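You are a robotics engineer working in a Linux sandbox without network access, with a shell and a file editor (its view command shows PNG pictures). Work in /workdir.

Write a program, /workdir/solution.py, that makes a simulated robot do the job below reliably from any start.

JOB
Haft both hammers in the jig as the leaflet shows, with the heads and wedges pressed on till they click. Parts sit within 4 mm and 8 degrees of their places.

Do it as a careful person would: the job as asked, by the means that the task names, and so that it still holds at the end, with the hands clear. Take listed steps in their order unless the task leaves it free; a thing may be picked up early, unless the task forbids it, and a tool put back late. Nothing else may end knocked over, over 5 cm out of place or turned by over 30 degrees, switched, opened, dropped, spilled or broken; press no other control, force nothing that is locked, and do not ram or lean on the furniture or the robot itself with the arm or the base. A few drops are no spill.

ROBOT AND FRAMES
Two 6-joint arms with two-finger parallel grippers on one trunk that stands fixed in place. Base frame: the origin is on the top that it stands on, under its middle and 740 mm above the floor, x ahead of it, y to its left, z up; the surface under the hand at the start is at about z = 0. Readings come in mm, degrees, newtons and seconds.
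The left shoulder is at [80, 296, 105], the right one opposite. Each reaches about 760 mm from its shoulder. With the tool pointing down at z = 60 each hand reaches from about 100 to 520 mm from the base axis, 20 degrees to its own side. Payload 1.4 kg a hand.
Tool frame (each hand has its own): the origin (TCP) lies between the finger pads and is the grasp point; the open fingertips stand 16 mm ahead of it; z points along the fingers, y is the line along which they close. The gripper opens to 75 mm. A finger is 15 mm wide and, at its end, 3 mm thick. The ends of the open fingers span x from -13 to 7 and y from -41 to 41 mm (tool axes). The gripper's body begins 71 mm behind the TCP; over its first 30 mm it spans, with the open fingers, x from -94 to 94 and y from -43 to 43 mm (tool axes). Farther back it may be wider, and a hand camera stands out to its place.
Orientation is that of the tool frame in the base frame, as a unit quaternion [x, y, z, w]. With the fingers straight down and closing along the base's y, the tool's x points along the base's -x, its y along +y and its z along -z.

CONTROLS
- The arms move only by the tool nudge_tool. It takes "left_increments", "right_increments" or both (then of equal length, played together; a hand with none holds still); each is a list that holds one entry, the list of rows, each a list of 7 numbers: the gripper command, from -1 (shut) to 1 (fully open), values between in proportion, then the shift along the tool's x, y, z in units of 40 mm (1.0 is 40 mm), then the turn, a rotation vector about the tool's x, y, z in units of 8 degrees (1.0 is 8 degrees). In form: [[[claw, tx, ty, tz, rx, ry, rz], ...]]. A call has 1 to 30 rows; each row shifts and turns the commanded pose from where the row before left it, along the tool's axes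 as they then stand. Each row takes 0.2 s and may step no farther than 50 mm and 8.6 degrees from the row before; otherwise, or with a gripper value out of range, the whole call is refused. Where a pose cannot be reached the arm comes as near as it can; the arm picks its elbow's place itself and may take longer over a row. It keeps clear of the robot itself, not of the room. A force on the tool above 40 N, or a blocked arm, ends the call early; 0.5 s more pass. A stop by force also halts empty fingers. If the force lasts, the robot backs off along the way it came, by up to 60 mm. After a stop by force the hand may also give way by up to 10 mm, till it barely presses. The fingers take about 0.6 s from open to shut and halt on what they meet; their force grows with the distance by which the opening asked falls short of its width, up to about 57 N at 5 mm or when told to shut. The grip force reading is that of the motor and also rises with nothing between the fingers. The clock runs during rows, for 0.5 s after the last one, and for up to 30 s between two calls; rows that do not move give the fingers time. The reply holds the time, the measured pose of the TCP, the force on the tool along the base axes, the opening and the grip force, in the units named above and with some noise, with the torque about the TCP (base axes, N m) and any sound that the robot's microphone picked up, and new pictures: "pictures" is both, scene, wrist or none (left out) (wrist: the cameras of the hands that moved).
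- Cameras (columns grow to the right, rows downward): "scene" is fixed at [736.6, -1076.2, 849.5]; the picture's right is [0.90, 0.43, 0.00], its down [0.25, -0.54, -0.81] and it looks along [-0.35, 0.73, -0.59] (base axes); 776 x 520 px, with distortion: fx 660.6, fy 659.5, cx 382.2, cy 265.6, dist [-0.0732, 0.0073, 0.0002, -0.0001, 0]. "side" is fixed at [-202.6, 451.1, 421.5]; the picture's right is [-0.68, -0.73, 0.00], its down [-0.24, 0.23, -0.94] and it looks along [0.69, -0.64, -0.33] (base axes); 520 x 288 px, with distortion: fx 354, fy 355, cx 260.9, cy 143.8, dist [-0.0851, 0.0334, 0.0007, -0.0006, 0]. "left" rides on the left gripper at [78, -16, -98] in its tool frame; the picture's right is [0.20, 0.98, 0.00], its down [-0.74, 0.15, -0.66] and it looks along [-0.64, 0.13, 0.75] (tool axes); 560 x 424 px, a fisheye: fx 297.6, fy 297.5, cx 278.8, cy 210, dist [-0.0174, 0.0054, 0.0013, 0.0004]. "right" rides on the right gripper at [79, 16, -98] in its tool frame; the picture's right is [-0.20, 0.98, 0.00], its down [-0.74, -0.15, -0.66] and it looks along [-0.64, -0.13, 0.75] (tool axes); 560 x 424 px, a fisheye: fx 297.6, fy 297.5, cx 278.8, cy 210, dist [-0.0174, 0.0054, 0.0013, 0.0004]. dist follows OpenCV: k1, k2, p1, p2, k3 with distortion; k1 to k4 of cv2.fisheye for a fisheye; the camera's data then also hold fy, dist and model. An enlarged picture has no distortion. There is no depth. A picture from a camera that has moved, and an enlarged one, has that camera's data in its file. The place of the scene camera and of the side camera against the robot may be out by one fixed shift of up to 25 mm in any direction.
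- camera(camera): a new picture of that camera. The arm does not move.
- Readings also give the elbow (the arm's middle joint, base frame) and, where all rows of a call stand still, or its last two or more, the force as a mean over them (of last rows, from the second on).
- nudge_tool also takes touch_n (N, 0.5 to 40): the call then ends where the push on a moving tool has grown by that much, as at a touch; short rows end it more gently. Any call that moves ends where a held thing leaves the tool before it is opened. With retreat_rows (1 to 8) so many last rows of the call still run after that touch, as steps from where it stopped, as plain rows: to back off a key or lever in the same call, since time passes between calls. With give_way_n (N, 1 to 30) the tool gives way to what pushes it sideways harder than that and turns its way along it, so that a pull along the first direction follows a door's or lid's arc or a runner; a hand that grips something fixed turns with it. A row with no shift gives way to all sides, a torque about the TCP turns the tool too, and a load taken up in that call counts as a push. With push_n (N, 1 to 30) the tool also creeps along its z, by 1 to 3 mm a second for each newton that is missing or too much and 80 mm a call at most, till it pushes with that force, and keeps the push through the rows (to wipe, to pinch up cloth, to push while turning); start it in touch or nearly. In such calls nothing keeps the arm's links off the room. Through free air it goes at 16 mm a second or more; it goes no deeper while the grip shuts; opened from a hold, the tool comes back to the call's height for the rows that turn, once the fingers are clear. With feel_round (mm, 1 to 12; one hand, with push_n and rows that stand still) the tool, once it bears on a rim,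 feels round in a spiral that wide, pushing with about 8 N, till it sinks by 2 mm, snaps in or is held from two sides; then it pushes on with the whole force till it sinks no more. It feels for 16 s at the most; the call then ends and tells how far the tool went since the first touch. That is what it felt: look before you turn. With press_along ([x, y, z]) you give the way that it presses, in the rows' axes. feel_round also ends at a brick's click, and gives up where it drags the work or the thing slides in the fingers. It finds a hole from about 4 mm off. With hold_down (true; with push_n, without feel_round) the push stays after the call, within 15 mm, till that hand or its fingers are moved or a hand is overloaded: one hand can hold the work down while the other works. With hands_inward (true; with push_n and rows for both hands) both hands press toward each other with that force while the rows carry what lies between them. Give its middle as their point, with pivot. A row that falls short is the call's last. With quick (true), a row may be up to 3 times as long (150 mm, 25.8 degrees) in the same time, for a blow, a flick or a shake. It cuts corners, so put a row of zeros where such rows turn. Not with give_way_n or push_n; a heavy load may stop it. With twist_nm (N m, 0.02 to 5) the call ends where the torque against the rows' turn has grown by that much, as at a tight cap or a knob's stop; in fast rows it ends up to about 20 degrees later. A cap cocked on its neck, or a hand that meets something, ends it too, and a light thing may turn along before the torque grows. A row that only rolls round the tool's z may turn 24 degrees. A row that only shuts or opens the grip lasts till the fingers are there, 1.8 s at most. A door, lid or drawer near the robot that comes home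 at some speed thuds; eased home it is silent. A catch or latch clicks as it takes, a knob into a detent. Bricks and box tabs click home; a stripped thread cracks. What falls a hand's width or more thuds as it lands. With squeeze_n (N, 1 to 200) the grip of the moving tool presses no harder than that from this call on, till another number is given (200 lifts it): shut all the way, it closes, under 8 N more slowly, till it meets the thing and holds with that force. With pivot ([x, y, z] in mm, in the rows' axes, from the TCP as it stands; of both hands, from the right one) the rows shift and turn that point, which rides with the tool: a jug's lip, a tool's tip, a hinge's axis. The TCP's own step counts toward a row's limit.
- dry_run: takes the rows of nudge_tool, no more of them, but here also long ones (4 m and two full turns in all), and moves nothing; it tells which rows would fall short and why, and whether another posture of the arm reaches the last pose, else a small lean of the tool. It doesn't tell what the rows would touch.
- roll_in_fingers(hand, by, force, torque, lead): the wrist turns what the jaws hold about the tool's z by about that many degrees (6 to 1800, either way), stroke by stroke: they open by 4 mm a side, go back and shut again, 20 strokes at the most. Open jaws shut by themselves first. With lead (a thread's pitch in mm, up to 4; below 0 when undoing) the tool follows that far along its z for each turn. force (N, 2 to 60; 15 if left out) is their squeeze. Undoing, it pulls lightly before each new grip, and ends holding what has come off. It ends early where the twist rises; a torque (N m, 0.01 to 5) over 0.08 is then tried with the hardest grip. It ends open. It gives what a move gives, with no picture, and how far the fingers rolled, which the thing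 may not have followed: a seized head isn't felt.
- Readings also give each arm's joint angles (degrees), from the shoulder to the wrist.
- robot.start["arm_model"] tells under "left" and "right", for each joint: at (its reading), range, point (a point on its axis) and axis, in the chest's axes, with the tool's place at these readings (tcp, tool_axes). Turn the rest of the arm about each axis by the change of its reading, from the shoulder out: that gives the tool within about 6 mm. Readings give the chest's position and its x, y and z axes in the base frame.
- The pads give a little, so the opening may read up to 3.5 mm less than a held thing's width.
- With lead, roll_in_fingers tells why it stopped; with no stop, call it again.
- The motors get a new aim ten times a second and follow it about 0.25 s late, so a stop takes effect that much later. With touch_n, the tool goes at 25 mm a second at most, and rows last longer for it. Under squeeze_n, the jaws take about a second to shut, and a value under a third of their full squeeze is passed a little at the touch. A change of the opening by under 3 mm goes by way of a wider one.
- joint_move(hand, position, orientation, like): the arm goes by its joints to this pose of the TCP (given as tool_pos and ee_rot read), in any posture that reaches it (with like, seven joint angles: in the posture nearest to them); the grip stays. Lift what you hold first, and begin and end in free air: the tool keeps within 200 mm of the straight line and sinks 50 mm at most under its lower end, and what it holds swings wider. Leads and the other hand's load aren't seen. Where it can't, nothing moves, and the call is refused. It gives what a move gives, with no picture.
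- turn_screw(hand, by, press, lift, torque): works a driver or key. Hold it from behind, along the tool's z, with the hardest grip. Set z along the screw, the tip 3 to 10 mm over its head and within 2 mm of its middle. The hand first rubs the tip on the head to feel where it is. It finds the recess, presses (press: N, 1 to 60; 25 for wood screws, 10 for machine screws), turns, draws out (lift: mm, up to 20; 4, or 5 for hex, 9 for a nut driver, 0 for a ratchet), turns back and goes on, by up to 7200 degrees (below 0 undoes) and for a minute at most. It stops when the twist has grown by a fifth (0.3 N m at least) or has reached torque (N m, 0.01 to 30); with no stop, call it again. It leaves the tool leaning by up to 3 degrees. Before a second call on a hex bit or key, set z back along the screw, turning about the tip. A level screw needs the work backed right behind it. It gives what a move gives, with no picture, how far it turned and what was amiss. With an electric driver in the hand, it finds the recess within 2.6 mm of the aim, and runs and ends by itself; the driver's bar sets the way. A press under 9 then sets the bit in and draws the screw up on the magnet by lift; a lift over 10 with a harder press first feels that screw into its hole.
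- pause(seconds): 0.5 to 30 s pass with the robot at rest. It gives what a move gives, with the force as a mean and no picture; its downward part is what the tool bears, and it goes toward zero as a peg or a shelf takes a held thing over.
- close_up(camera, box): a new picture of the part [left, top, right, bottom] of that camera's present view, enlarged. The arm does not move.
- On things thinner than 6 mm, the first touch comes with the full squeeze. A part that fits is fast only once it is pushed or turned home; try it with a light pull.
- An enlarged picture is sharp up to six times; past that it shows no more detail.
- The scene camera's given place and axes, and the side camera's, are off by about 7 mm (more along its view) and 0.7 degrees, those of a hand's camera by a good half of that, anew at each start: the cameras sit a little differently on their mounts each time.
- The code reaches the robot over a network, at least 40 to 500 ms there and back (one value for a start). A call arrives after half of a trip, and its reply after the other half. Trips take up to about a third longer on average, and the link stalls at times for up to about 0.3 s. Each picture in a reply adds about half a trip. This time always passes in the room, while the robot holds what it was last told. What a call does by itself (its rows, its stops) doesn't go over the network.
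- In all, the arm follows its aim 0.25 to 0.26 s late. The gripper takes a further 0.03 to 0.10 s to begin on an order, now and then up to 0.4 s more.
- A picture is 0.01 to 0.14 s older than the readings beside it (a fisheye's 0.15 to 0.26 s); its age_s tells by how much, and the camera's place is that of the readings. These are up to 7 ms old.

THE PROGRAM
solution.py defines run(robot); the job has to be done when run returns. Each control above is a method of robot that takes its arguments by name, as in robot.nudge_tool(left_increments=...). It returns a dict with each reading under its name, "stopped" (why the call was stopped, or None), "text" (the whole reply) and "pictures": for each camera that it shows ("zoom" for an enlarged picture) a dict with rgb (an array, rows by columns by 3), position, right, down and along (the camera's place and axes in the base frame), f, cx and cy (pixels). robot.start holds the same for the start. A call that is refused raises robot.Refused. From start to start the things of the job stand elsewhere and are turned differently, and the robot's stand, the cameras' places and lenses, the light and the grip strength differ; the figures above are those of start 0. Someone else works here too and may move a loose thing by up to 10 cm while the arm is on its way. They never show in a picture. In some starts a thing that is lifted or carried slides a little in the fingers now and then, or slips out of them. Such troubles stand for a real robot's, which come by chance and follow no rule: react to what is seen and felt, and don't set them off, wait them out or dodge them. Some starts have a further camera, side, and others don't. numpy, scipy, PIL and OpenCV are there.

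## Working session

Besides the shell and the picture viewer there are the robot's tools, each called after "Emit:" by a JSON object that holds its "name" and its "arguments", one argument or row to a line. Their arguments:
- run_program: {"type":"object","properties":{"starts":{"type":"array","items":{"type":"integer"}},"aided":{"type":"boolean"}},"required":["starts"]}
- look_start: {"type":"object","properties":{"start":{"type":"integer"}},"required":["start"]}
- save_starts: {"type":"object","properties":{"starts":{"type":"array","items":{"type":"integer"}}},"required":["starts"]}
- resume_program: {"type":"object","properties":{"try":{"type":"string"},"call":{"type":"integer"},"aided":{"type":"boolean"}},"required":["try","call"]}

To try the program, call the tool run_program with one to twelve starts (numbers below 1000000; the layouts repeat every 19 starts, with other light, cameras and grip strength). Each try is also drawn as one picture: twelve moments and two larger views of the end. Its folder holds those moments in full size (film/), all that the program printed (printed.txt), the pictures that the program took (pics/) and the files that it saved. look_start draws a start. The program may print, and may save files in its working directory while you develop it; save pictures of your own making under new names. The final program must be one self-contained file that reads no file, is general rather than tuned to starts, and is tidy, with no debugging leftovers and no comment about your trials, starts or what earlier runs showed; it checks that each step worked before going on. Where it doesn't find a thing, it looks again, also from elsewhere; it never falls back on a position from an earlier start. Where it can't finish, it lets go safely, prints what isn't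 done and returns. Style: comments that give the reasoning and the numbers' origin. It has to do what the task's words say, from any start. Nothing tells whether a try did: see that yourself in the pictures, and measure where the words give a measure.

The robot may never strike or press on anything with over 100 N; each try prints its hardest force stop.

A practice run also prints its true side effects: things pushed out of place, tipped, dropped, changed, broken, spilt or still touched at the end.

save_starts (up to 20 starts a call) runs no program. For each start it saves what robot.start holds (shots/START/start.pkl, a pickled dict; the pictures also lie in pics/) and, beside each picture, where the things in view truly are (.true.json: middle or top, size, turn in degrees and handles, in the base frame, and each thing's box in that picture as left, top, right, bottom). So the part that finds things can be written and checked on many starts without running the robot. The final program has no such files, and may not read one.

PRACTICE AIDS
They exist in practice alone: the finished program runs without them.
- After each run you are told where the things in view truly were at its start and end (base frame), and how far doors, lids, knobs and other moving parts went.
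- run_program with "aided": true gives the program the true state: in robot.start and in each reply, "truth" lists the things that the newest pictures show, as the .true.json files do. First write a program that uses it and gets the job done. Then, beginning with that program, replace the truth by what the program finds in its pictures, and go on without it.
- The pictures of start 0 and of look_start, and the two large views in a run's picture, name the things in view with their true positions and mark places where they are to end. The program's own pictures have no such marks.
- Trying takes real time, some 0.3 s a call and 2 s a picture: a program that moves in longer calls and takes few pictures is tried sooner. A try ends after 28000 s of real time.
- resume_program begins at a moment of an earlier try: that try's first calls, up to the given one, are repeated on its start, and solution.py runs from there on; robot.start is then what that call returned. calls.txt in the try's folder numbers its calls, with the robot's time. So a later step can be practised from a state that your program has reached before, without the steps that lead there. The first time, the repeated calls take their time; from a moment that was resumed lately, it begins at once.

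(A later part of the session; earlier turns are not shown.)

```bash
cd /workdir && cat src/40_belief* src/60_bench*
```

```text
# ---------------------------------------------------------------------------
# What is known, and how well
# ---------------------------------------------------------------------------

def spread(sizes, frame=None):
    """The covariance of a pose's error from six standard deviations. These hold in its own
    axes, or in those of another frame, in which the pose is then given."""
    A = np.diag(np.asarray(sizes, float)) if frame is None else carry(frame) * sizes
    return A @ A.T


class Belief:
    """Everything that is known only roughly, as one Kalman filter: the joints' errors,
    the cameras' mountings and the things' poses. Each unknown is six numbers. Since their
    errors are kept together, two things seen in one picture are known against each other
    far better than either is known in the room."""

    def __init__(self):
        self.slots, self.anchors, self.used = {}, {}, set()
        self.x, self.cov = np.zeros(0), np.zeros((0, 0))

    def __getitem__(self, name):
        self.used.add(name)
        x, anchor = self.x[self.slots[name]], self.anchors[name]
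        return x.copy() if anchor is None else anchor @ step(x)

    def rates(self, f):
        """The pose that f() works out from the unknowns, and its derivative by them."""
        self.used = set()
        T, J = f(), np.zeros((6, len(self.x)))
        for slot in [self.slots[name] for name in self.used]:
            for i in range(slot.start, slot.stop):
                self.x[i] += 0.01
                D = inv(T) @ f()
                self.x[i] -= 0.01
                J[:, i] = 100 * np.r_[D[:3, 3], np.degrees(D[[2, 0, 1], [1, 2, 0]] - D[[1, 2, 0], [2, 0, 1]]) / 2]
        return T, J

    def doubt(self, f):
        """The standard deviations of the pose f()."""
        J = self.rates(f)[1]
        return np.sqrt(np.diag(J @ self.cov @ J.T))

    def set(self, name, value, error):
        """Starts an unknown anew: as a pose, as a function of the others that gives a pose,
        or (None) as six plain numbers about zero."""
        if name not in self.slots:
            self.slots[name] = slice(len(self.x), len(self.x) + 6)
            self.x, self.cov = np.pad(self.x, (0, 6)), np.pad(self.cov, (0, 6))
        anchor, J = self.rates(value) if callable(value) else (value, np.zeros((6, len(self.x))))
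        slot, shared = self.slots[name], J @ self.cov
        own = shared @ J.T + error
        self.cov[slot], self.cov[:, slot] = shared, shared.T
        self.cov[slot, slot], self.x[slot], self.anchors[name] = own, 0, anchor

    def loosen(self, name, error):
        self.cov[self.slots[name], self.slots[name]] += error

    def fade(self, name, keep, error):
        """Lets an unknown that wanders about zero forget all but a share of its past."""
        slot = self.slots[name]
        self.x[slot] *= keep
        self.cov[slot] *= keep
        self.cov[:, slot] *= keep
        self.loosen(name, (1 - keep ** 2) * error)

    def learn(self, f, fit, error):
        """Takes in a fit of the pose f(). error is what no fit can get below."""
        weight = np.linalg.inv(fit.cov) - np.linalg.inv(fit.prior)
        blunt = np.linalg.inv(np.eye(6) + weight @ error)
        weight, pull = blunt @ weight, blunt @ np.linalg.solve(fit.cov, fit.x)
        before = self.x.copy()
        for _ in range(2):      # once more from the new estimate, as turns of some degrees aren't linear
            T, J = self.rates(f)
            now = gap(fit.T, T)
            J = np.linalg.solve(carry(turn(*now[3:])), J)
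            gain = self.cov @ J.T @ np.linalg.inv(np.eye(6) + weight @ J @ self.cov @ J.T)
            self.x = before + gain @ (pull - weight @ (now + J @ (before - self.x)))
        self.cov = self.cov - gain @ weight @ J @ self.cov
        self.cov = (self.cov + self.cov.T) / 2


# ---------------------------------------------------------------------------
# The things on the bench, and keeping clear of them
# ---------------------------------------------------------------------------

def beads(start, end, radius, count):
    return np.c_[np.linspace(start, end, count), np.full(count, radius)]


class Balls:
    """Spheres (x, y, z, radius) that stand for an arm."""

    dark = False

    def __init__(self, balls):
        self.balls = balls

    def hides(self, eye, points, grow=0.0):
        rays, to = points - eye, self.balls[:, :3] - eye
        t = np.clip(rays @ to.T / (norm(rays) ** 2)[:, None], 0, 1)
        return (norm(t[..., None] * rays[:, None] - to) < self.balls[:, 3] + grow).any(1)


def moved(T, balls):
    return np.c_[apply(T, balls[:, :3]), balls[:, 3]]


def far(a, b):
    """About the most that any part of an arm moves between two postures, in mm."""
    return norm((a - b) * [7, 7, 6, 4.5, 3, 2.5])


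def apart(a, b):
    return (norm(a[:, None, :3] - b[:, :3]) - a[:, None, 3] - b[:, 3]).min()


# The arm's links at HOME, link by link, from pictures; the sizes of its base and of the
# plate under that are what the controller keeps the hand away from.
PLATE = beads((0, -90, 20), (0, 90, 20), 48, 7)
LINKS = [np.array([[0, 0, 20, 47], [0, 0, 50, 47], [20, 0, 105, 51.0]]),
         beads((20, 0, 160), (20, 0, 369), 38, 6),
         beads((70, 0, 425), (265, 0, 429), 38, 6),
         np.array([[265, 0, 385, 38], [315, 0, 355, 42.0]]),
         np.array([[265, 0, 355, 38.0]])]
POLE = beads((0, 0, 20), (0, 0, 320), 48, 7)
FOLDED = np.array([20, -40, 110, 78, 90, 0.0])      # hand drawn in and high, looking at the table


def hand_balls(side, opening):
    """The fingertips, and the rest of the hand with its camera, in the tool's frame."""
    rows = [(14, 5, -5, 2, 3), (7, 5, -11, 2.2, 3), (-1, 4, -17, 2.8, 3), (-11, 3, -24, 3.8, 4),
            (-22, 1, -32, 6, 4), (-35, -1, -43, 9, 4), (-48, -3, -60, 11, 4), (-62, -6, -86, 13.5, 5)]
    fingers = [beads((x0, s * (opening / 2 + r), z), (x1, s * (opening / 2 + r), z), r, n)
               for z, x0, x1, r, n in rows for s in (1, -1)]
    body = [beads((-6, y, -85), (-86, y, -85), 14, 4) for y in (-31, 0, 31)]
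    body += [beads((-44, 0, -115), (-44, 0, -140), 32, 2), [[-85, 0, -107, 22]],
             beads((5, 3 * side, -116), (62, 14 * side, -110), 8, 4), [[86, 18 * side, -107, 19]]]
    return np.vstack(fingers[:8]), np.vstack(fingers[8:] + body)


class Bench:
    """The arms, and the things that have been found."""

    def __init__(self, robot):
        self.robot, self.belief, self.things = robot, Belief(), []
        self.arms = [Arm(self, hand) for hand in ("left", "right")]
        self.racked = {hammer.wedge for hammer in HAMMERS}
        self.listen_for, self.clicked = None, set()
        self.site = None        # where the jig stood at first, which tells where the leaflet is

    def call(self, control, **arguments):
        """Calls the robot. A click that it hears is put down to the part being fitted."""
        try:
            reply = getattr(self.robot, control)(**arguments)
        except self.robot.Refused as refusal:
            raise Trouble(f"{control} was refused: {refusal}") from refusal
        if re.search("heard.*(snap|click)", reply["text"]):
            self.clicked.add(self.listen_for)
        return reply

    def put(self, name, value, error):
        self.belief.set(name, value, error)
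        if name not in self.things:
            self.things.append(name)

    def place(self, name):
        """A thing's pose. A held thing's unknown is its pose in the hand."""
        for arm in self.arms:
            if arm.held == name:
                return arm.tool() @ self.belief[name]
        return self.belief[name]

    def forget(self, names):
        self.things = [name for name in self.things if name not in names]

    def pocket(self, name):
        return self.place("rack") @ shift(HAMMER_OF[name].slot, 0, RACK_FLOOR)

    def place_wedges(self, names=None):
        for name in names or sorted(self.racked):
            self.put(name, lambda: self.pocket(name), spread([0.4, 0.4, 0.2, 1.5, 1.5, 2]))

    def ground(self, points):
        """The height of what a small thing would lie on at some points: table, jig or rack."""
        height = np.zeros(len(points))
        for name in {"jig", "rack"} & set(self.things):
            local = apply(inv(self.place(name)), points)[:, :2]
            for low, high in SHAPES[name].boxes:
                height = np.maximum(height, high[2] * ((low[:2] < local) & (local < high[:2])).all(1))
        return height

    def links(self, arm, q):
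        links = arm.stand() @ np.array(arm.links(q + arm.errors()))
        return [moved(L, balls) for L, balls in zip(links, LINKS)], links[5] @ arm.TOOL

    def balls(self, arm, q=None):
        links, tool = self.links(arm, arm.q if q is None else q)
        return np.vstack(links + [moved(tool, b) for b in hand_balls(arm.sign, arm.width)])

    def to_leaflet(self, points):
        """How far points are in front of the leaflet and the wall on which it leans. Its foot is
        155 mm behind the jig's middle, it slopes back by 35 degrees, and the wall is at 345 mm."""
        if self.site is None:
            return np.full(len(points), np.inf)
        _, y, z = apply(inv(self.site), points).T
        return np.minimum((155 - y) * 0.82 + z * 0.57, 345 - y)

    def travel(self, arm, goal, pace=45.0):
        """Goes to joint angles by a clear way: a wide one at a good pace, a narrow one slowly."""
        if far(arm.goal, goal) < 1:
            return
        space = Space(self, arm)
        path = space.route(arm.goal, goal, 22)
        if not path:
            path, pace = space.route(arm.goal, goal, 9), pace / 2
        if not path:
            raise Trouble(f"no clear way for the {arm.hand} arm")
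        legs = []
        for a, b in zip(path, path[1:]):        # each leg starts and ends gently, for the wrist's sake
            count = int(far(a, b) / pace) + 2
            legs += [a + (b - a) * (0.4 * s + 0.6 * np.sin(s * np.pi / 2) ** 2) for s in np.arange(1, count + 1) / count]
        arm.trim = np.zeros(6)
        arm.follow(legs, 48, rest=2)


class Space:
    """How much room one arm has, with the things and the other arm where they are now.
    The fingertips and the load may come as near as they like to the things in touching,
    which may also name the table."""

    def __init__(self, bench, arm, touching=(), opening=None, load=None, without=()):
        self.bench, self.arm, self.touches_table = bench, arm, "table" in touching
        self.tips, self.hand = hand_balls(arm.sign, max(arm.opening, arm.width) if opening is None else opening)
        self.load = np.zeros((0, 4))
        name, T = load or (arm.held, arm.held and bench.belief[arm.held])
        if name:
            low, high = SHAPES[name].corners.min(0), SHAPES[name].corners.max(0)
            half = np.eye(3)[np.argmax(high - low)] * np.max(high - low) / 2
            radius = np.sort(high - low)[1] * 0.6
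            ends = (low + high) / 2 + np.outer([-1, 1], half - unit(half) * radius * 0.7)
            self.load = moved(T, beads(*ends, radius, int(2 * norm(half) / radius) + 1))
        boxes = [(inv(bench.place(other) @ shift(*box.mean(0))), (box[1] - box[0]) / 2, other in touching)
                 for other in bench.things if other not in (name, arm.held, *without) for box in SHAPES[other].boxes]
        self.frames = np.array([box[0] for box in boxes]).reshape(-1, 4, 4)
        self.halves = np.array([box[1] for box in boxes]).reshape(-1, 1, 3)
        self.touched = np.array([box[2] for box in boxes], bool)
        other, = (other for other in bench.arms if other is not arm)
        self.others = np.vstack([POLE, bench.balls(other), moved(shift(*other.foot), PLATE)])
        self.plate = moved(bench.belief[arm.hand, "foot"], PLATE)

    def clearance(self, q):
        links, tool = self.bench.links(self.arm, q)
        near, hand = moved(tool, np.vstack([self.tips, self.load])), moved(tool, self.hand)
        balls = np.vstack([near, hand, *links[2:], links[1][2:]])
        local = balls[:, :3] @ self.frames[:, :3, :3].transpose(0, 2, 1) + self.frames[:, None, :3, 3]
        gaps = norm(np.maximum(np.abs(local) - self.halves, 0)) - balls[:, 3]
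        gaps[self.touched, :len(near)] = np.inf
        own = np.vstack([self.plate, *links[:2], links[2][:4]])
        return min(gaps.min(initial=np.inf),
                   (balls[:, 2] - balls[:, 3])[len(near) * self.touches_table:].min(),
                   (self.bench.to_leaflet(balls[:, :3]) - balls[:, 3])[len(self.tips) * self.touches_table:].min(),
                   apart(balls[len(self.tips) - 4:], self.others) - 15 - self.arm.shy,
                   2 * (apart(np.vstack([near[len(self.tips) - 4:], hand]), own) - 1.5 - self.arm.shy))

    def slack(self, poses, gap_needed=5.0):
        """What the worst of some tool poses has to spare, in mm or in degrees of a joint."""
        solved = [self.arm.solve(T) for T in poses]
        least = min(room - 4 for _, room in solved)
        return least if least < 0 else min(least, *[self.clearance(q) - gap_needed for q, _ in solved])

    def route(self, start, goal, margin):
        """Postures that lead from start to goal with a margin to everything, which may shrink
        toward an end that has less. Two trees grow from the ends toward postures drawn at
        random and toward each other; the way on which they meet is then pulled straight."""
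        arm, random = self.arm, np.random.default_rng(0)
        ends = [(q, self.clearance(q)) for q in (start, goal)]

        def reach(a, b):      # the clear part of the line from a to b
            line = list(np.linspace(a, b, int(far(a, b) / 15) + 2))
            return list(itertools.takewhile(lambda q: self.clearance(q) >= min(
                margin, *[room - 2 + margin / 150 * far(q, end) for end, room in ends]), line[1:])), len(line) - 1

        def grow(tree, q):
            way = min(tree, key=lambda way: far(way[-1], q))
            steps, needed = reach(way[-1], q)
            tree.extend(way + [steps[k]] for k in range(len(steps) - 1, 0, -5))
            return way + steps[-1:], len(steps) == needed

        def straightened(path):
            line = [q for a, b in zip(path, path[1:]) for q in np.linspace(a, b, int(far(a, b) / 80) + 2)[1:]]
            out = path[:1]
            while line:
                last = next((k for k in range(len(line) - 1, 0, -1) if grow([[out[-1]]], line[k])[1]), 0)
                out, line = out + [line[last]], line[last + 1:]
            return out

        trees, paths = [[[start]], [[goal]]], []
        if grow(trees[0], goal)[1]:
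            return [start, goal]
        for k in range(400):
            q = start + (goal - start) * random.uniform(-0.1, 1.1)
            q[1:] += (FOLDED - q)[1:] * np.clip(random.uniform(-1, 1.3), 0, 1)     # there is most room drawn in
            q += random.standard_normal(6) * random.uniform(5, 35)
            q = np.clip(q, arm.LOW + [6, 6, 20, 6, 12, 6], arm.HIGH - [6, 6, 6, 6, 12, 6])
            if np.abs(arm.inverse(arm.forward(q))[0] - q).max() > 1:      # the robot would take another posture
                continue
            first, _ = grow(trees[k % 2], q)
            second, met = grow(trees[1 - k % 2], first[-1])
            if met:
                paths.append(straightened(straightened(first + second[-2::-1])[::-1])[::1 if k % 2 else -1])
            if len(paths) == 3 or paths and k > 60:
                return min(paths, key=lambda way: sum(map(far, way, way[1:])) + 100 * len(way))
        return None
```

```bash
cd /workdir && cat src/70_sight*
```

```text
# ---------------------------------------------------------------------------
# Looking
# ---------------------------------------------------------------------------

LEVEL = turn(y=90)      # a level tool that points along x, with its camera below


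def on_floor(solid, T):
    """A solid, turned by T, that touches the table with its middle over the origin."""
    return shift(z=-apply(T, solid.corners - solid.middle)[:, 2].min()) @ T @ shift(*-solid.middle)


def lying_poses(name):
    """The ways a thing can lie on the table with its middle at the origin and its length along x."""
    turns = {"shaft": [turn(z=-90) @ turn(x=-90)], "head": [turn(), turn(x=-90)], "wedge": [turn(y=90)]}
    return [on_floor(SHAPES[name], T) for T in turns.get(name.split()[-1], [turn()])]


def on_table(name, T, mm, degrees):
    """The error of a pose that may be off along the table and about the upright."""
    frame = shift(*apply(T, SHAPES[name].middle))
    return spread([mm, mm, 0.4, 0.2, 0.2, degrees], inv(frame) @ T)


class Camera:
    """A hand's camera or the scene camera. Its true mounting is one of the unknowns."""

    def __init__(self, bench, name, arm=None):
        self.bench, self.belief, self.name, self.arm = bench, bench.belief, name, arm
        self.view = self.wide = View(bench.robot.start["pictures"][name])
        self.mat = None if arm else self.wide.mat       # at the start a hand may see little of the mat
        self.mount = inv(arm.forward(arm.q)) @ self.view.told if arm else self.view.told
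        error = [2.5, 2.5, 5.5, 0.4, 0.4, 0.4] if arm else [14, 14, 18, 0.8, 0.8, 0.8]      # the data sheet's
        self.belief.set((name, "mount"), self.mount, spread(error))

    def pose(self):
        mount = self.belief[self.name, "mount"]
        return self.arm.tool() @ mount if self.arm else mount

    def faces(self, point):
        return self.wide.covers(self.wide.project(apply(inv(self.pose()), point)), -40)

    def shoot(self, points=None):
        """Takes a picture, enlarged around some points (base frame) if they are given."""
        size = self.wide.size - 1
        pixels = [0 * size, size] if points is None else self.wide.project(apply(inv(self.pose()), points))
        low, high = np.clip([np.min(pixels, axis=0) - 8, np.max(pixels, axis=0) + 8], 0, size)
        share = max(*(high - low) / size, 1 / 6)
        if share > 0.7:
            picture = self.bench.call("camera", camera=self.name)["pictures"][self.name]
        else:
            middle = np.clip((low + high) / 2, share * size / 2, size - share * size / 2)
            box = np.r_[middle - share * size / 2, middle + share * size / 2].astype(int).tolist()
            picture = self.bench.call("close_up", camera=self.name, box=box)["pictures"]["zoom"]
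        self.view = View(picture, self.mat)
        self.mat = self.view.mat
        if self.arm:
            self.arm.is_at(self.arm.inverse(self.view.told @ inv(self.mount))[0])

    def screens(self, but=()):
        """All that may hide something from this camera, with its pose in the camera's frame."""
        bench, screens = self.bench, []
        for arm in bench.arms:
            tool = arm.tool()
            screens += [(FINGERS[side], tool @ shift(y=side * arm.width / 2), 1.0) for side in FINGERS]
            screens.append((PALM, tool, 2.0))
            if arm is not self.arm:
                balls = bench.balls(arm)
                screens.append((Balls(balls[balls[:, 3] >= 14]), np.eye(4), 0.0))
        screens += [(SHAPES[name], bench.place(name), 0.5) for name in bench.things if name not in but]
        return [(solid, inv(self.pose()) @ T, margin) for solid, T, margin in screens]

    def fit(self, solid, place, error=0.0, screens=()):
        """Fits a solid, expected at place() and with some more error, to the latest picture."""
        def seen():
            return inv(self.pose()) @ place()

        T, J = self.belief.rates(seen)
        # No fit is better than the shapes are known; that tells most along the line of sight.
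        sight = inv(T)[:3, 3] - solid.middle
        floor = spread([0.1] * 3 + [0.1 + 8 / solid.radius] * 3, shift(*-solid.middle))
        floor[:3, :3] += np.outer(sight, sight) * (0.002 + 0.15 / solid.radius) ** 2
        fits = []
        for seed in range(3):       # a wide search may catch on the wrong edges
            fits.append(Fit(self.view, solid, T, J @ self.belief.cov @ J.T + error + floor, screens, seed))
            if fits[-1].share > 0.88 or not fits[-1].searched:
                break
        fit = max(fits, key=Fit.merit)
        fit.floor = floor
        return fit

    def learn(self, place, fit):
        self.belief.learn(lambda: inv(self.pose()) @ place(), fit, fit.floor)

    def see_fingers(self):
        """The open fingers show where on the hand the camera truly sits."""
        fit = self.fit(OPEN_FINGERS, self.arm.tool, screens=[(PALM, inv(self.pose()) @ self.arm.tool(), 2.0)])
        if fit.share > 0.6:
            self.learn(self.arm.tool, fit)

    def see(self, name, wider=(), least=0.6):
        """Looks for a thing where it is believed to be, and with each of the wider errors if
        that fits better. Returns whether it was found; None if it is out of view."""
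        def place():
            return self.bench.place(name)

        screens, best = self.screens([name]), None
        for error in (0.0, *wider):
            fit = self.fit(SHAPES[name], place, error, screens)
            if best is None or fit.share > best[0].share + 0.05 and fit.merit() > best[0].merit():
                best = fit, error
            if best[0].share > 0.93:
                break
        fit, error = best
        if fit.share < least or fit.found < 20:
            return None if fit.edges.count < 35 else False
        self.belief.loosen(name, error)
        self.learn(place, fit)
        return True

    def leaning(self, name, T):
        """The further error of a pose on the table if the thing leans on something: it
        is then tilted, and nearer along the line of sight."""
        middle = SHAPES[name].middle
        sight = unit(apply(inv(T), self.pose()[:3, 3]) - middle)
        error = spread([0, 0, 0, 12, 12, 12], shift(*-middle))
        error[:3, :3] += np.outer(sight, sight) * 25 ** 2
        return error

    def choose(self, guesses, fallen):
        """Of some guesses (name, pose on the table), takes the one that fits best, if any does."""
        screens = self.screens([name for name, _ in guesses])
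        for leans in range(1 + fallen):
            best = 0.72 + 0.06 * leans, None
            for name, T in guesses:
                more = leans * self.leaning(name, T)
                fit = self.fit(SHAPES[name], lambda: T, on_table(name, T, 9, 6) + more, screens)
                if fit.found >= 40 and fit.share > best[0]:
                    best = fit.share, (name, T, more, fit)
            if best[1]:
                name, T, more, fit = best[1]
                self.bench.put(name, T, on_table(name, T, 200, 30) + more)     # the guess came from this picture
                self.learn(lambda: self.bench.place(name), fit)
                return name
        return None

    def spots(self, name, most=3):
        """Where on the table a thing may lie, by colour alone: poses at which points inside
        it show its material and points around it do not. The best come first."""
        bench, solid, lying, eye = self.bench, SHAPES[name], lying_poses(name)[0], self.pose()
        corners = apply(lying, solid.corners[-40:] if name == "jig" else solid.corners)
        half, middle = np.ptp(corners, axis=0) / 2, (corners.min(0) + corners.max(0)) / 2
        like = self.view.mask(STEEL if "head" in name else SHINY if "wedge" in name else WOOD)
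        pitch = min(7, 0.6 * half[1])
        centres = np.mgrid[-60:760:pitch, -760:760:pitch, 0:1].reshape(3, -1).T
        centres[:, 2] = middle[2] + bench.ground(centres) * ("wedge" in name)

        def read(points):
            pixels = self.view.project(apply(inv(eye), points))
            index = np.clip(np.rint(pixels), 0, self.view.size - 1).astype(int)
            return np.where(self.view.covers(pixels), like[index[..., 1], index[..., 0]], 0.4)

        slant = norm(centres[:, :2] - eye[:2, 3]) / np.maximum(eye[2, 3] - centres[:, 2], 1)
        keep = np.flatnonzero((read(centres) > 0.6) & (slant < 2.6) & (bench.to_leaflet(centres) > 0))
        feet = Balls(np.vstack([POLE] + [moved(shift(*arm.foot), np.vstack([PLATE, LINKS[0]])) for arm in bench.arms]))
        for other, T, margin in self.screens([name]) + [(feet, inv(eye), 0.0)]:
            keep = keep[~other.hides(inv(T)[:3, 3], apply(inv(eye @ T), centres[keep]), margin + half[2] / 4)]
        if not len(keep):
            return []
        keep = keep[::len(keep) // 3000 + 1]
        centres, blur = centres[keep], half[2] * slant[keep] + pitch
        inner = np.array([[x, y, 0] for x in np.linspace(-0.85, 0.85, 7) for y in (-0.4, 0.4)]) * half
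        ring = np.array([[x, y, 0] for x in np.linspace(-0.8, 0.8, 5) for y in (-1, 1)] + [[-1, 0, 0], [1, 0, 0]] * 2)
        outer = ring * half + np.trunc(ring) * blur[:, None, None]
        yaws = np.arange(0, 180, min(400 / half[0], 12))
        scores = np.array([read(centres[:, None] + apply(turn(z=yaw), inner)).mean(1)
                           - read(centres[:, None] + apply(turn(z=yaw), outer)).mean(1) for yaw in yaws])
        found = []
        while len(found) < most and scores.max() > 0.55:
            yaw, at = np.unravel_index(scores.argmax(), scores.shape)
            found.append(shift(*centres[at] - middle[2] * UP) @ turn(z=yaws[yaw]))
            scores[:, norm(centres - centres[at]) < max(0.7 * half[0], 35)] = 0
        return found

    def find(self, wanted, fallen=False):
        """Searches a new picture for things that lie on the table, and enlarges each likely
        spot to tell which thing it is and which way round. Returns the names found."""
        bench, found, tried = self.bench, [], []
        self.shoot()
        for name, spot in [(name, spot) for name in wanted for spot in self.spots(name)]:
            kind = name.split()[-1]
            if name in found or any(other == kind and norm(p - spot[:3, 3]) < 30 for other, p in tried):
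                continue
            tried.append((kind, spot[:3, 3]))
            alike = [other for other in wanted if other.endswith(kind) and other not in found]
            self.shoot(apply(spot @ lying_poses(name)[0], SHAPES[name].corners * 1.15))
            if kind == "shaft":     # against the mat, hickory reads about 0.62 red and ash 0.43
                red = self.tint(apply(spot, np.linspace((-80, 0, 12), (80, 0, 12), 17)))[0]
                alike = [other for other in alike if ("hickory" in other) == (red > 0.53)]
            guesses = [(other, spot @ turn(z=yaw) @ T) for other in alike for T in lying_poses(other) for yaw in (0, 180)]
            if kind in ("jig", "rack"):     # alike from both sides: the front faces the robot, or the way it did
                back = bench.place(name)[:3, 1] if name in self.belief.slots else spot[:3, 3]
                guesses = [max(guesses, key=lambda guess: guess[1][:3, 1] @ back)]
            found.append(self.choose(guesses, fallen and name in STROKES))
            if found[-1] == "rack":
                self.tell_ends()
                bench.place_wedges()
        return [name for name in found if name]

    def tint(self, points):
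        """The middling tints, against the mat, at some points in the latest picture."""
        return np.median(tints(self.view.colours(self.view.project(apply(inv(self.pose()), points)))), axis=0) - self.mat

    def tell_ends(self):
        """The rack looks the same from both ends, but the wide wedge's top is brass."""
        bench, top = self.bench, np.array([[0, y, RACK_FLOOR + WEDGE_LENGTH] for y in np.linspace(-3, 3, 5)])
        narrow, wide = [self.tint(apply(bench.place("rack") @ shift(hammer.slot), top))[1] for hammer in HAMMERS]
        if narrow > wide and len(bench.racked) == 2:
            bench.put("rack", lambda: bench.place("rack") @ turn(z=180), 0.0)

    def aimed(self, target, azimuth, elevation, distance, roll=0.0):
        """The tool pose from which the camera sees a point in the free part of its picture,
        which is 20 degrees from the tool's z toward the fingers."""
        sight = shift(*target) @ turn(z=azimuth) @ turn(y=elevation) @ LEVEL @ shift(z=-distance)
        return sight @ turn(z=roll) @ turn(y=20) @ shift(*-self.mount[:3, 3])
```

```bash
cd /workdir && cat src/80_job*
```

```text
# ---------------------------------------------------------------------------
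# Finding, taking and laying down
# ---------------------------------------------------------------------------

FORWARD = turn(z=90) @ LEVEL        # a level tool that points along y, closing along x
GAPE = 22.0     # by how much the jaws open wider than what they are to take
HOVER = 40.0    # from how far off a grasp is begun
ROLL = 10.0     # by how many degrees an oval shaft may roll between the pads


def hover(name):
    """A wedge needs less, and there is little room for the hand's camera behind the rack."""
    return 22.0 if "wedge" in name else HOVER


def best_of(options, slack):
    """Of (cost, option) pairs, the best one that is possible: each mm or degree by which
    slack(option) falls short of 10 adds one to its cost."""
    best, least = None, np.inf
    for cost, option in sorted(options, key=lambda pair: pair[0]):
        if cost >= least:
            break
        spare = slack(option)
        if spare >= 0 and cost + max(10 - spare, 0) < least:
            best, least = option, cost + max(10 - spare, 0)
    return best


def raised(T, by):
    return shift(z=by) @ T


def tip_at(T, tilt=0.0):
    """The tool pose with the fingertips' leading corner at T, the tool pitched about it."""
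    return T @ turn(y=tilt) @ shift(6 * np.sign(tilt), 0, -16)


def around(point, size):
    return point + size * np.array(list(itertools.product((-0.7, 0.7), (-0.7, 0.7), (-1, 1))))


def squared(name, T):
    """A thing's pose T in the tool's frame, once the jaws have centred it and turned it true."""
    axis, long = np.argmax(np.abs(T[1, :3])), np.argmax(np.ptp(SHAPES[name].corners, axis=0))
    normal = T[:3, axis] * np.sign(T[1, axis])
    twist = unit(np.cross(normal, (0, 1, 0))) * angle_between(normal, np.array([0, 1.0, 0]))
    x, y, z = apply(T, np.where(np.arange(3) == long, inv(T)[:3, 3], SHAPES[name].middle))
    return shift(x, 0, z) @ turn(*twist) @ shift(-x, -y, -z) @ T


class Hands:
    """One arm works; the other one, the helper, lends its camera."""

    def __init__(self, robot):
        self.bench = bench = Bench(robot)
        self.belief = bench.belief
        self.cameras = {arm: Camera(bench, arm.hand, arm) for arm in bench.arms}
        self.scene, self.scene_is_true = Camera(bench, "scene"), False
        self.main = bench.arms[0]
        self.work_with(self.main)

    def work_with(self, arm):
        self.arm, self.helper = sorted(self.bench.arms, key=lambda other: other is not arm)
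        self.eye, self.side_eye = self.cameras[self.arm], self.cameras[self.helper]

    def go(self, arm, T):
        q, room = arm.solve(T)
        if room < 0:
            raise Trouble(f"the {arm.hand} arm cannot reach there")
        self.bench.travel(arm, q)

    def look_at(self, camera, target, azimuth=0, elevation=50, distance=250, roll=0, past=()):
        """Takes a hand's camera to about such a view of a point, clear of the things named
        in past. The azimuth counts from the line from the arm's foot."""
        arm, space = camera.arm, Space(self.bench, camera.arm)
        azimuth += heading(target - arm.foot)

        def slack(view):
            T = camera.aimed(target, *view)
            for name in past:
                back = inv(self.bench.place(name))
                if SHAPES[name].hides(apply(back @ T, camera.mount[:3, 3]), apply(back, [target]), 14).any():
                    return -1
            return space.slack([T], 25)

        view = best_of([(abs(a) / 3 + abs(e) / 3 + abs(d) / 12 + abs(r) / 6,
                         (azimuth + a, elevation + e, distance + d, roll + r))
                        for a in (0, -10, 10, -20, 20, -32, 32, -45, 45) for e in (0, -12, 12, -24, 24)
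                        for d in (0, -45, 50, 110, 190) for r in (0, -35, 35)], slack)
        if view:
            self.go(arm, camera.aimed(target, *view))
        return bool(view)

    def watch(self, names, point, size, cameras=None):
        """Looks closely at the things around a point, and returns those seen. It takes two
        views to tell depth, so the scene camera stands in for a hand's that misses something.
        What is held may have slid along the pads."""
        seen, whole = set(), 0
        for camera in cameras or [self.eye, self.side_eye] + [self.scene] * self.scene_is_true:
            if whole < 2 and camera.faces(point):
                camera.shoot(around(point, size))
                found = {name for name in names if camera.see(
                    name, [spread([5, 0.3, 5, 3, 6, 0.7], self.belief[name])] * (name == self.arm.held))}
                seen, whole = seen | found, whole + ({names[0], names[-1]} <= found)
        return seen

    def spot_jig(self):
        """With both hands drawn in, clear of everything, looks about for the jig."""
        for swing, arm in itertools.product((FOLDED[0], 50, -10, 75, -35), self.bench.arms):
            arm.follow([np.r_[swing, FOLDED[1:]]], rest=2)
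            if self.cameras[arm].find(["jig"]) or self.scene.find(["jig"]):
                return
        raise Lost("the jig was not found")

    def find_jig(self):
        """The arm nearer to the jig is the main one. Views of the jig then tell where the scene
        camera truly is and, from several postures, the joints' errors."""
        bench = self.bench
        for arm, camera in self.cameras.items():        # back first: the leaflet may be close ahead
            arm.follow([np.r_[arm.q[0], -15, 100, 75, 90, 0], np.r_[arm.q[0], FOLDED[1:]], FOLDED], rest=2)
            camera.shoot()
            camera.see_fingers()
        self.spot_jig()
        bench.site = bench.place("jig")
        middle = apply(bench.site, (0, 0, 40))
        self.main = min(bench.arms, key=lambda arm: norm(arm.foot - middle))
        self.work_with(self.main)
        self.scene.shoot(around(middle, 200))
        self.scene_is_true = bool(self.scene.see("jig", least=0.7))
        views = [(self.eye, view) for view in ((0, 50, 280, 0), (-25, 45, 260, -70), (25, 45, 260, 70), (0, 22, 260, 0))]
        views += [(self.side_eye, view) for view in ((0, 40, 330, 50), (0, 30, 330, -40))]
        for camera, view in views:
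            if self.look_at(camera, middle, *view):
                camera.shoot()
                camera.see("jig")
        bench.site = bench.place("jig")

    def find(self, wanted, lost_at=None):
        """Sweeps the table till the wanted things are found: where one was lost, around
        the jig, then all that the arms can reach. The scene camera follows each sweep."""
        bench, fallen = self.bench, lost_at is not None
        bench.forget(wanted)

        def missing():
            return [name for name in wanted if name not in bench.things]

        def rings(centre, radii, angles):
            return [centre + apply(turn(z=angle), (r, 0, 0)) for r in radii for angle in angles]

        by_jig = apply(bench.site, [(0, -130, 0), (220, -20, 0), (-220, -20, 0), (330, -60, 0), (-330, -60, 0), (0, -220, 0),
                                    (-250, -170, 0), (250, -170, 0), (320, 90, 0), (-320, 90, 0), (0, 100, 0)])
        sweeps = [(self.eye, 55, [lost_at * [1, 1, 0]])] if fallen else []
        sweeps += [(self.eye, 55, by_jig), (self.side_eye, 50, by_jig)]
        sweeps += [(camera, 55, rings(camera.arm.foot, (450, 240), range(-80, 81, 40))) for camera in (self.eye, self.side_eye)]
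        sweeps += [(self.eye, 35, by_jig)]
        for camera, elevation, targets in sweeps:
            bench.travel(self.helper if camera is self.eye else self.arm, FOLDED)
            for target in targets:
                if missing() and self.look_at(camera, target, 0, elevation, 320):
                    camera.find(missing(), fallen)
            if missing() and self.scene_is_true:
                self.scene.find(missing(), fallen)
            if not missing():
                return
        raise Lost(f"not found: {', '.join(missing())}")

    def room_to_take(self, name, width):
        """A function that tells the slack for a grasp of the thing at some pose."""
        space = Space(self.bench, self.arm, ["table"] + ["rack"] * ("wedge" in name), width + GAPE, without=[name])
        return lambda T: space.slack([T, raised(T, hover(name))])

    def confirm(self, name):
        """Checks that a thing still is where it was, since someone else works here too."""
        before = self.bench.place(name)
        self.eye.shoot(apply(before, SHAPES[name].corners))
        wider = [on_table(name, before, 4, 4)]
        if name in STROKES and name not in self.bench.racked:
            wider.append(on_table(name, before, 8, 6) + self.eye.leaning(name, before) / 4)
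        if not self.eye.see(name, wider, 0.7):
            raise Trouble(f"the {name} is not where it was")

    def seize(self, name, grasp, width, away=UP):
        """Grips a thing. grasp is the tool's pose in the thing's frame; the hand comes from away."""
        bench, arm = self.bench, self.arm

        def off(by):
            return shift(*by * away) @ bench.place(name) @ grasp

        arm.opening = width + GAPE
        self.go(arm, off(hover(name)))
        for thing in ["rack"] * (name in bench.racked) + [name]:
            self.confirm(thing)
        arm.straight(off(hover(name) - 10))
        arm.straight(off(1), 10)
        arm.settle(off(0), (0, 0, 12), (1.5, 1.5, 1.2, 1.5, 1.5, 1.5), 4)
        if norm(gap(off(0), arm.tool())[:3]) > 5:
            raise Trouble(f"something is in the way of the fingers at the {name}")
        in_hand = squared(name, inv(arm.tool()) @ bench.place(name))
        arm.grip(0)
        if not max(width - 5, 1.2) < arm.width < width + 2:     # the pads give by up to 3.5 mm
            arm.grip(width + GAPE)
            raise Trouble(f"the jaws did not close on the {name}")
        arm.held = name
        bench.racked.discard(name)
        bench.put(name, in_hand, spread([1.5, 0.2, 1.5, 1.5, 2, 0.7], in_hand) + spread([0] * 5 + [0.7 * ROLL * ("shaft" in name)]))

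    def take(self, name, grasp, width):
        self.seize(name, grasp, width)
        self.arm.straight(raised(self.arm.tool(self.arm.goal), hover(name)), 10, rest=2)
        self.look_in_hand()

    def look_in_hand(self):
        name = self.arm.held
        self.watch([name], apply(self.bench.place(name), SHAPES[name].middle), SHAPES[name].radius, [self.eye])

    def let_go(self, gape=GAPE):
        arm = self.arm
        arm.unload()
        arm.opening = min(arm.width + 1.5 + gape, 75)
        arm.follow([arm.q], rest=3)

    def lay_down(self, where, gape=GAPE):
        """Lets go of the held thing at a pose on the table, or as near as the fingertips allow."""
        arm, name = self.arm, self.arm.held
        self.go(arm, raised(where @ inv(self.belief[name]), HOVER))
        self.look_in_hand()
        T = where @ inv(self.belief[name])
        T = raised(T, max(0, 2 - apply(T, [(x, y * arm.width, 16) for x in (-6, 6) for y in (-0.5, 0.5)])[:, 2].min()))
        arm.straight(raised(T, 4), 10)
        arm.settle(T, apply(self.belief[name], SHAPES[name].middle), (3, 3, 1, 2, 2, 2), 3)
        self.let_go(gape)

    def free_spots(self, near):
        """Poses on the table within easy reach, at a cost that grows with the way from a point."""
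        foot, from_jig = self.main.foot, inv(self.bench.site)
        points = [foot + apply(turn(z=a), (r, 0, 0)) for r in (230, 270, 310, 350, 400) for a in range(-80, 81, 10)]
        return [(norm(p - near) / 60 + abs(norm(p - foot) - 310) / 30, shift(*p) @ turn(z=yaw))
                for p in points if p[0] > 130 and abs(p[1]) < 560 and apply(from_jig, p)[1] < 70
                for yaw in range(0, 360, 30)]

    def put_aside(self):
        """Lays the held thing on any free spot, any way up that the hand can manage."""
        arm, name = self.arm, self.arm.held
        space, to_tool = Space(self.bench, arm, ["table"], arm.width + GAPE), inv(self.belief[name])
        ways = [(abs(pitch) / 3 + bool(roll), on_floor(SHAPES[name], turn(y=pitch) @ turn(x=roll) @ lying_poses(name)[0]))
                for roll in (0, 90, 180, 270) for pitch in (0, -15, 15, -30, 30)]
        options = [(cost + more, spot @ way) for cost, spot in self.free_spots(arm.tool()[:3, 3]) for more, way in ways]
        where = best_of(options, lambda T: space.slack([T @ to_tool, raised(T @ to_tool, HOVER)], 8))
        if where is None:
            raise Trouble(f"there is no room to lay the {name} down")
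        self.lay_down(where)

    def move(self, name, grasps, width, then, roll=0.0):
        """Takes a thing by the best of some grasps, with the other arm if the main one can't,
        and lays it on a free spot where then(its pose) leaves slack. With roll it is set
        on an edge, from which it topples onto its side."""
        bench, solid, lying = self.bench, SHAPES[name], self.bench.place(name)
        release = rest = lying_poses(name)[-1]
        gape, leave = GAPE, np.eye(4)
        if roll:
            release, rest = on_floor(solid, turn(x=-roll)), shift(y=15) @ on_floor(solid, turn(x=-90))
            gape, leave = 1.5, shift(z=-HOVER)
        spots = self.free_spots(lying[:3, 3])

        def plan(grasps):
            to_take = self.room_to_take(name, width)
            for _ in range(6):
                grasp = best_of(grasps, lambda grasp: to_take(lying @ grasp))
                if grasp is None:
                    return None
                grasps = [pair for pair in grasps if norm(gap(pair[1], grasp)[3:]) > 12]
                in_hand = squared(name, inv(grasp))
                space = Space(bench, self.arm, ["table"], width + gape, (name, in_hand))

                def slack(spot):
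                    T = spot @ release @ inv(in_hand)
                    room = space.slack([T, T @ leave, raised(T, HOVER)], 8)
                    return room if room < 0 else min(room, then(spot @ rest))

                spot = best_of(spots, slack)
                if spot is not None:
                    return grasp, spot

        way = plan(grasps)
        if not way:
            self.work_with(self.helper)
            bench.travel(self.helper, FOLDED)
            way = plan(grasps)
        if not way:
            raise Trouble(f"neither arm can move the {name}")
        self.take(name, way[0], width)
        self.lay_down(way[1] @ release, gape)
        self.arm.straight(self.arm.tool() @ leave if roll else raised(self.arm.tool(), HOVER), 6)
        bench.put(name, way[1] @ rest, on_table(name, way[1] @ rest, 4, 4))
        self.work_with(self.main)
        bench.travel(self.helper, FOLDED)

    def slide_rack(self, spots, then=lambda T: 10):
        """Moves the rack, just clear of the table, to the best of some spots that leaves slack."""
        bench, arm, start = self.bench, self.arm, self.bench.place("rack")
        bench.forget(bench.racked)
        to_take = self.room_to_take("rack", 40)
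        grasps = [(abs(tilt) / 10, turn(z=yaw) @ tip_at(shift(z=5) @ DOWN, tilt)) for yaw in (0, 180) for tilt in (0, -20, 20)]
        grasps = [(cost, grasp) for cost, grasp in grasps if to_take(start @ grasp) >= 0]

        def slack(option):
            spot, grasp = option
            room = to_take(spot @ grasp)
            room = room if room < 0 else min(room, then(spot))
            if room < 0:
                return room
            way = [between(start @ grasp, spot @ grasp, share) for share in np.linspace(0.2, 1, 9)]
            return min(room, Space(bench, arm, ["table"], 40, ("rack", inv(grasp))).slack(way) + 5)

        option = best_of([(cost + more, (spot, grasp)) for cost, spot in spots for more, grasp in grasps], slack)
        try:
            if option is None:
                raise Trouble("there is no better place for the rack")
            spot, grasp = option
            self.seize("rack", grasp, 40)
            for T in (raised(start, 6), raised(spot, 6), raised(spot, 2)):
                arm.straight(T @ inv(self.belief["rack"]))
            arm.settle(spot @ inv(self.belief["rack"]), (0, 0, 12), (2, 2, 1, 2, 2, 2), 3)
            self.let_go()
            arm.straight(raised(arm.tool(), HOVER))
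            bench.put("rack", spot, on_table("rack", spot, 3, 3))
            self.confirm("rack")
        finally:
            bench.place_wedges()
```

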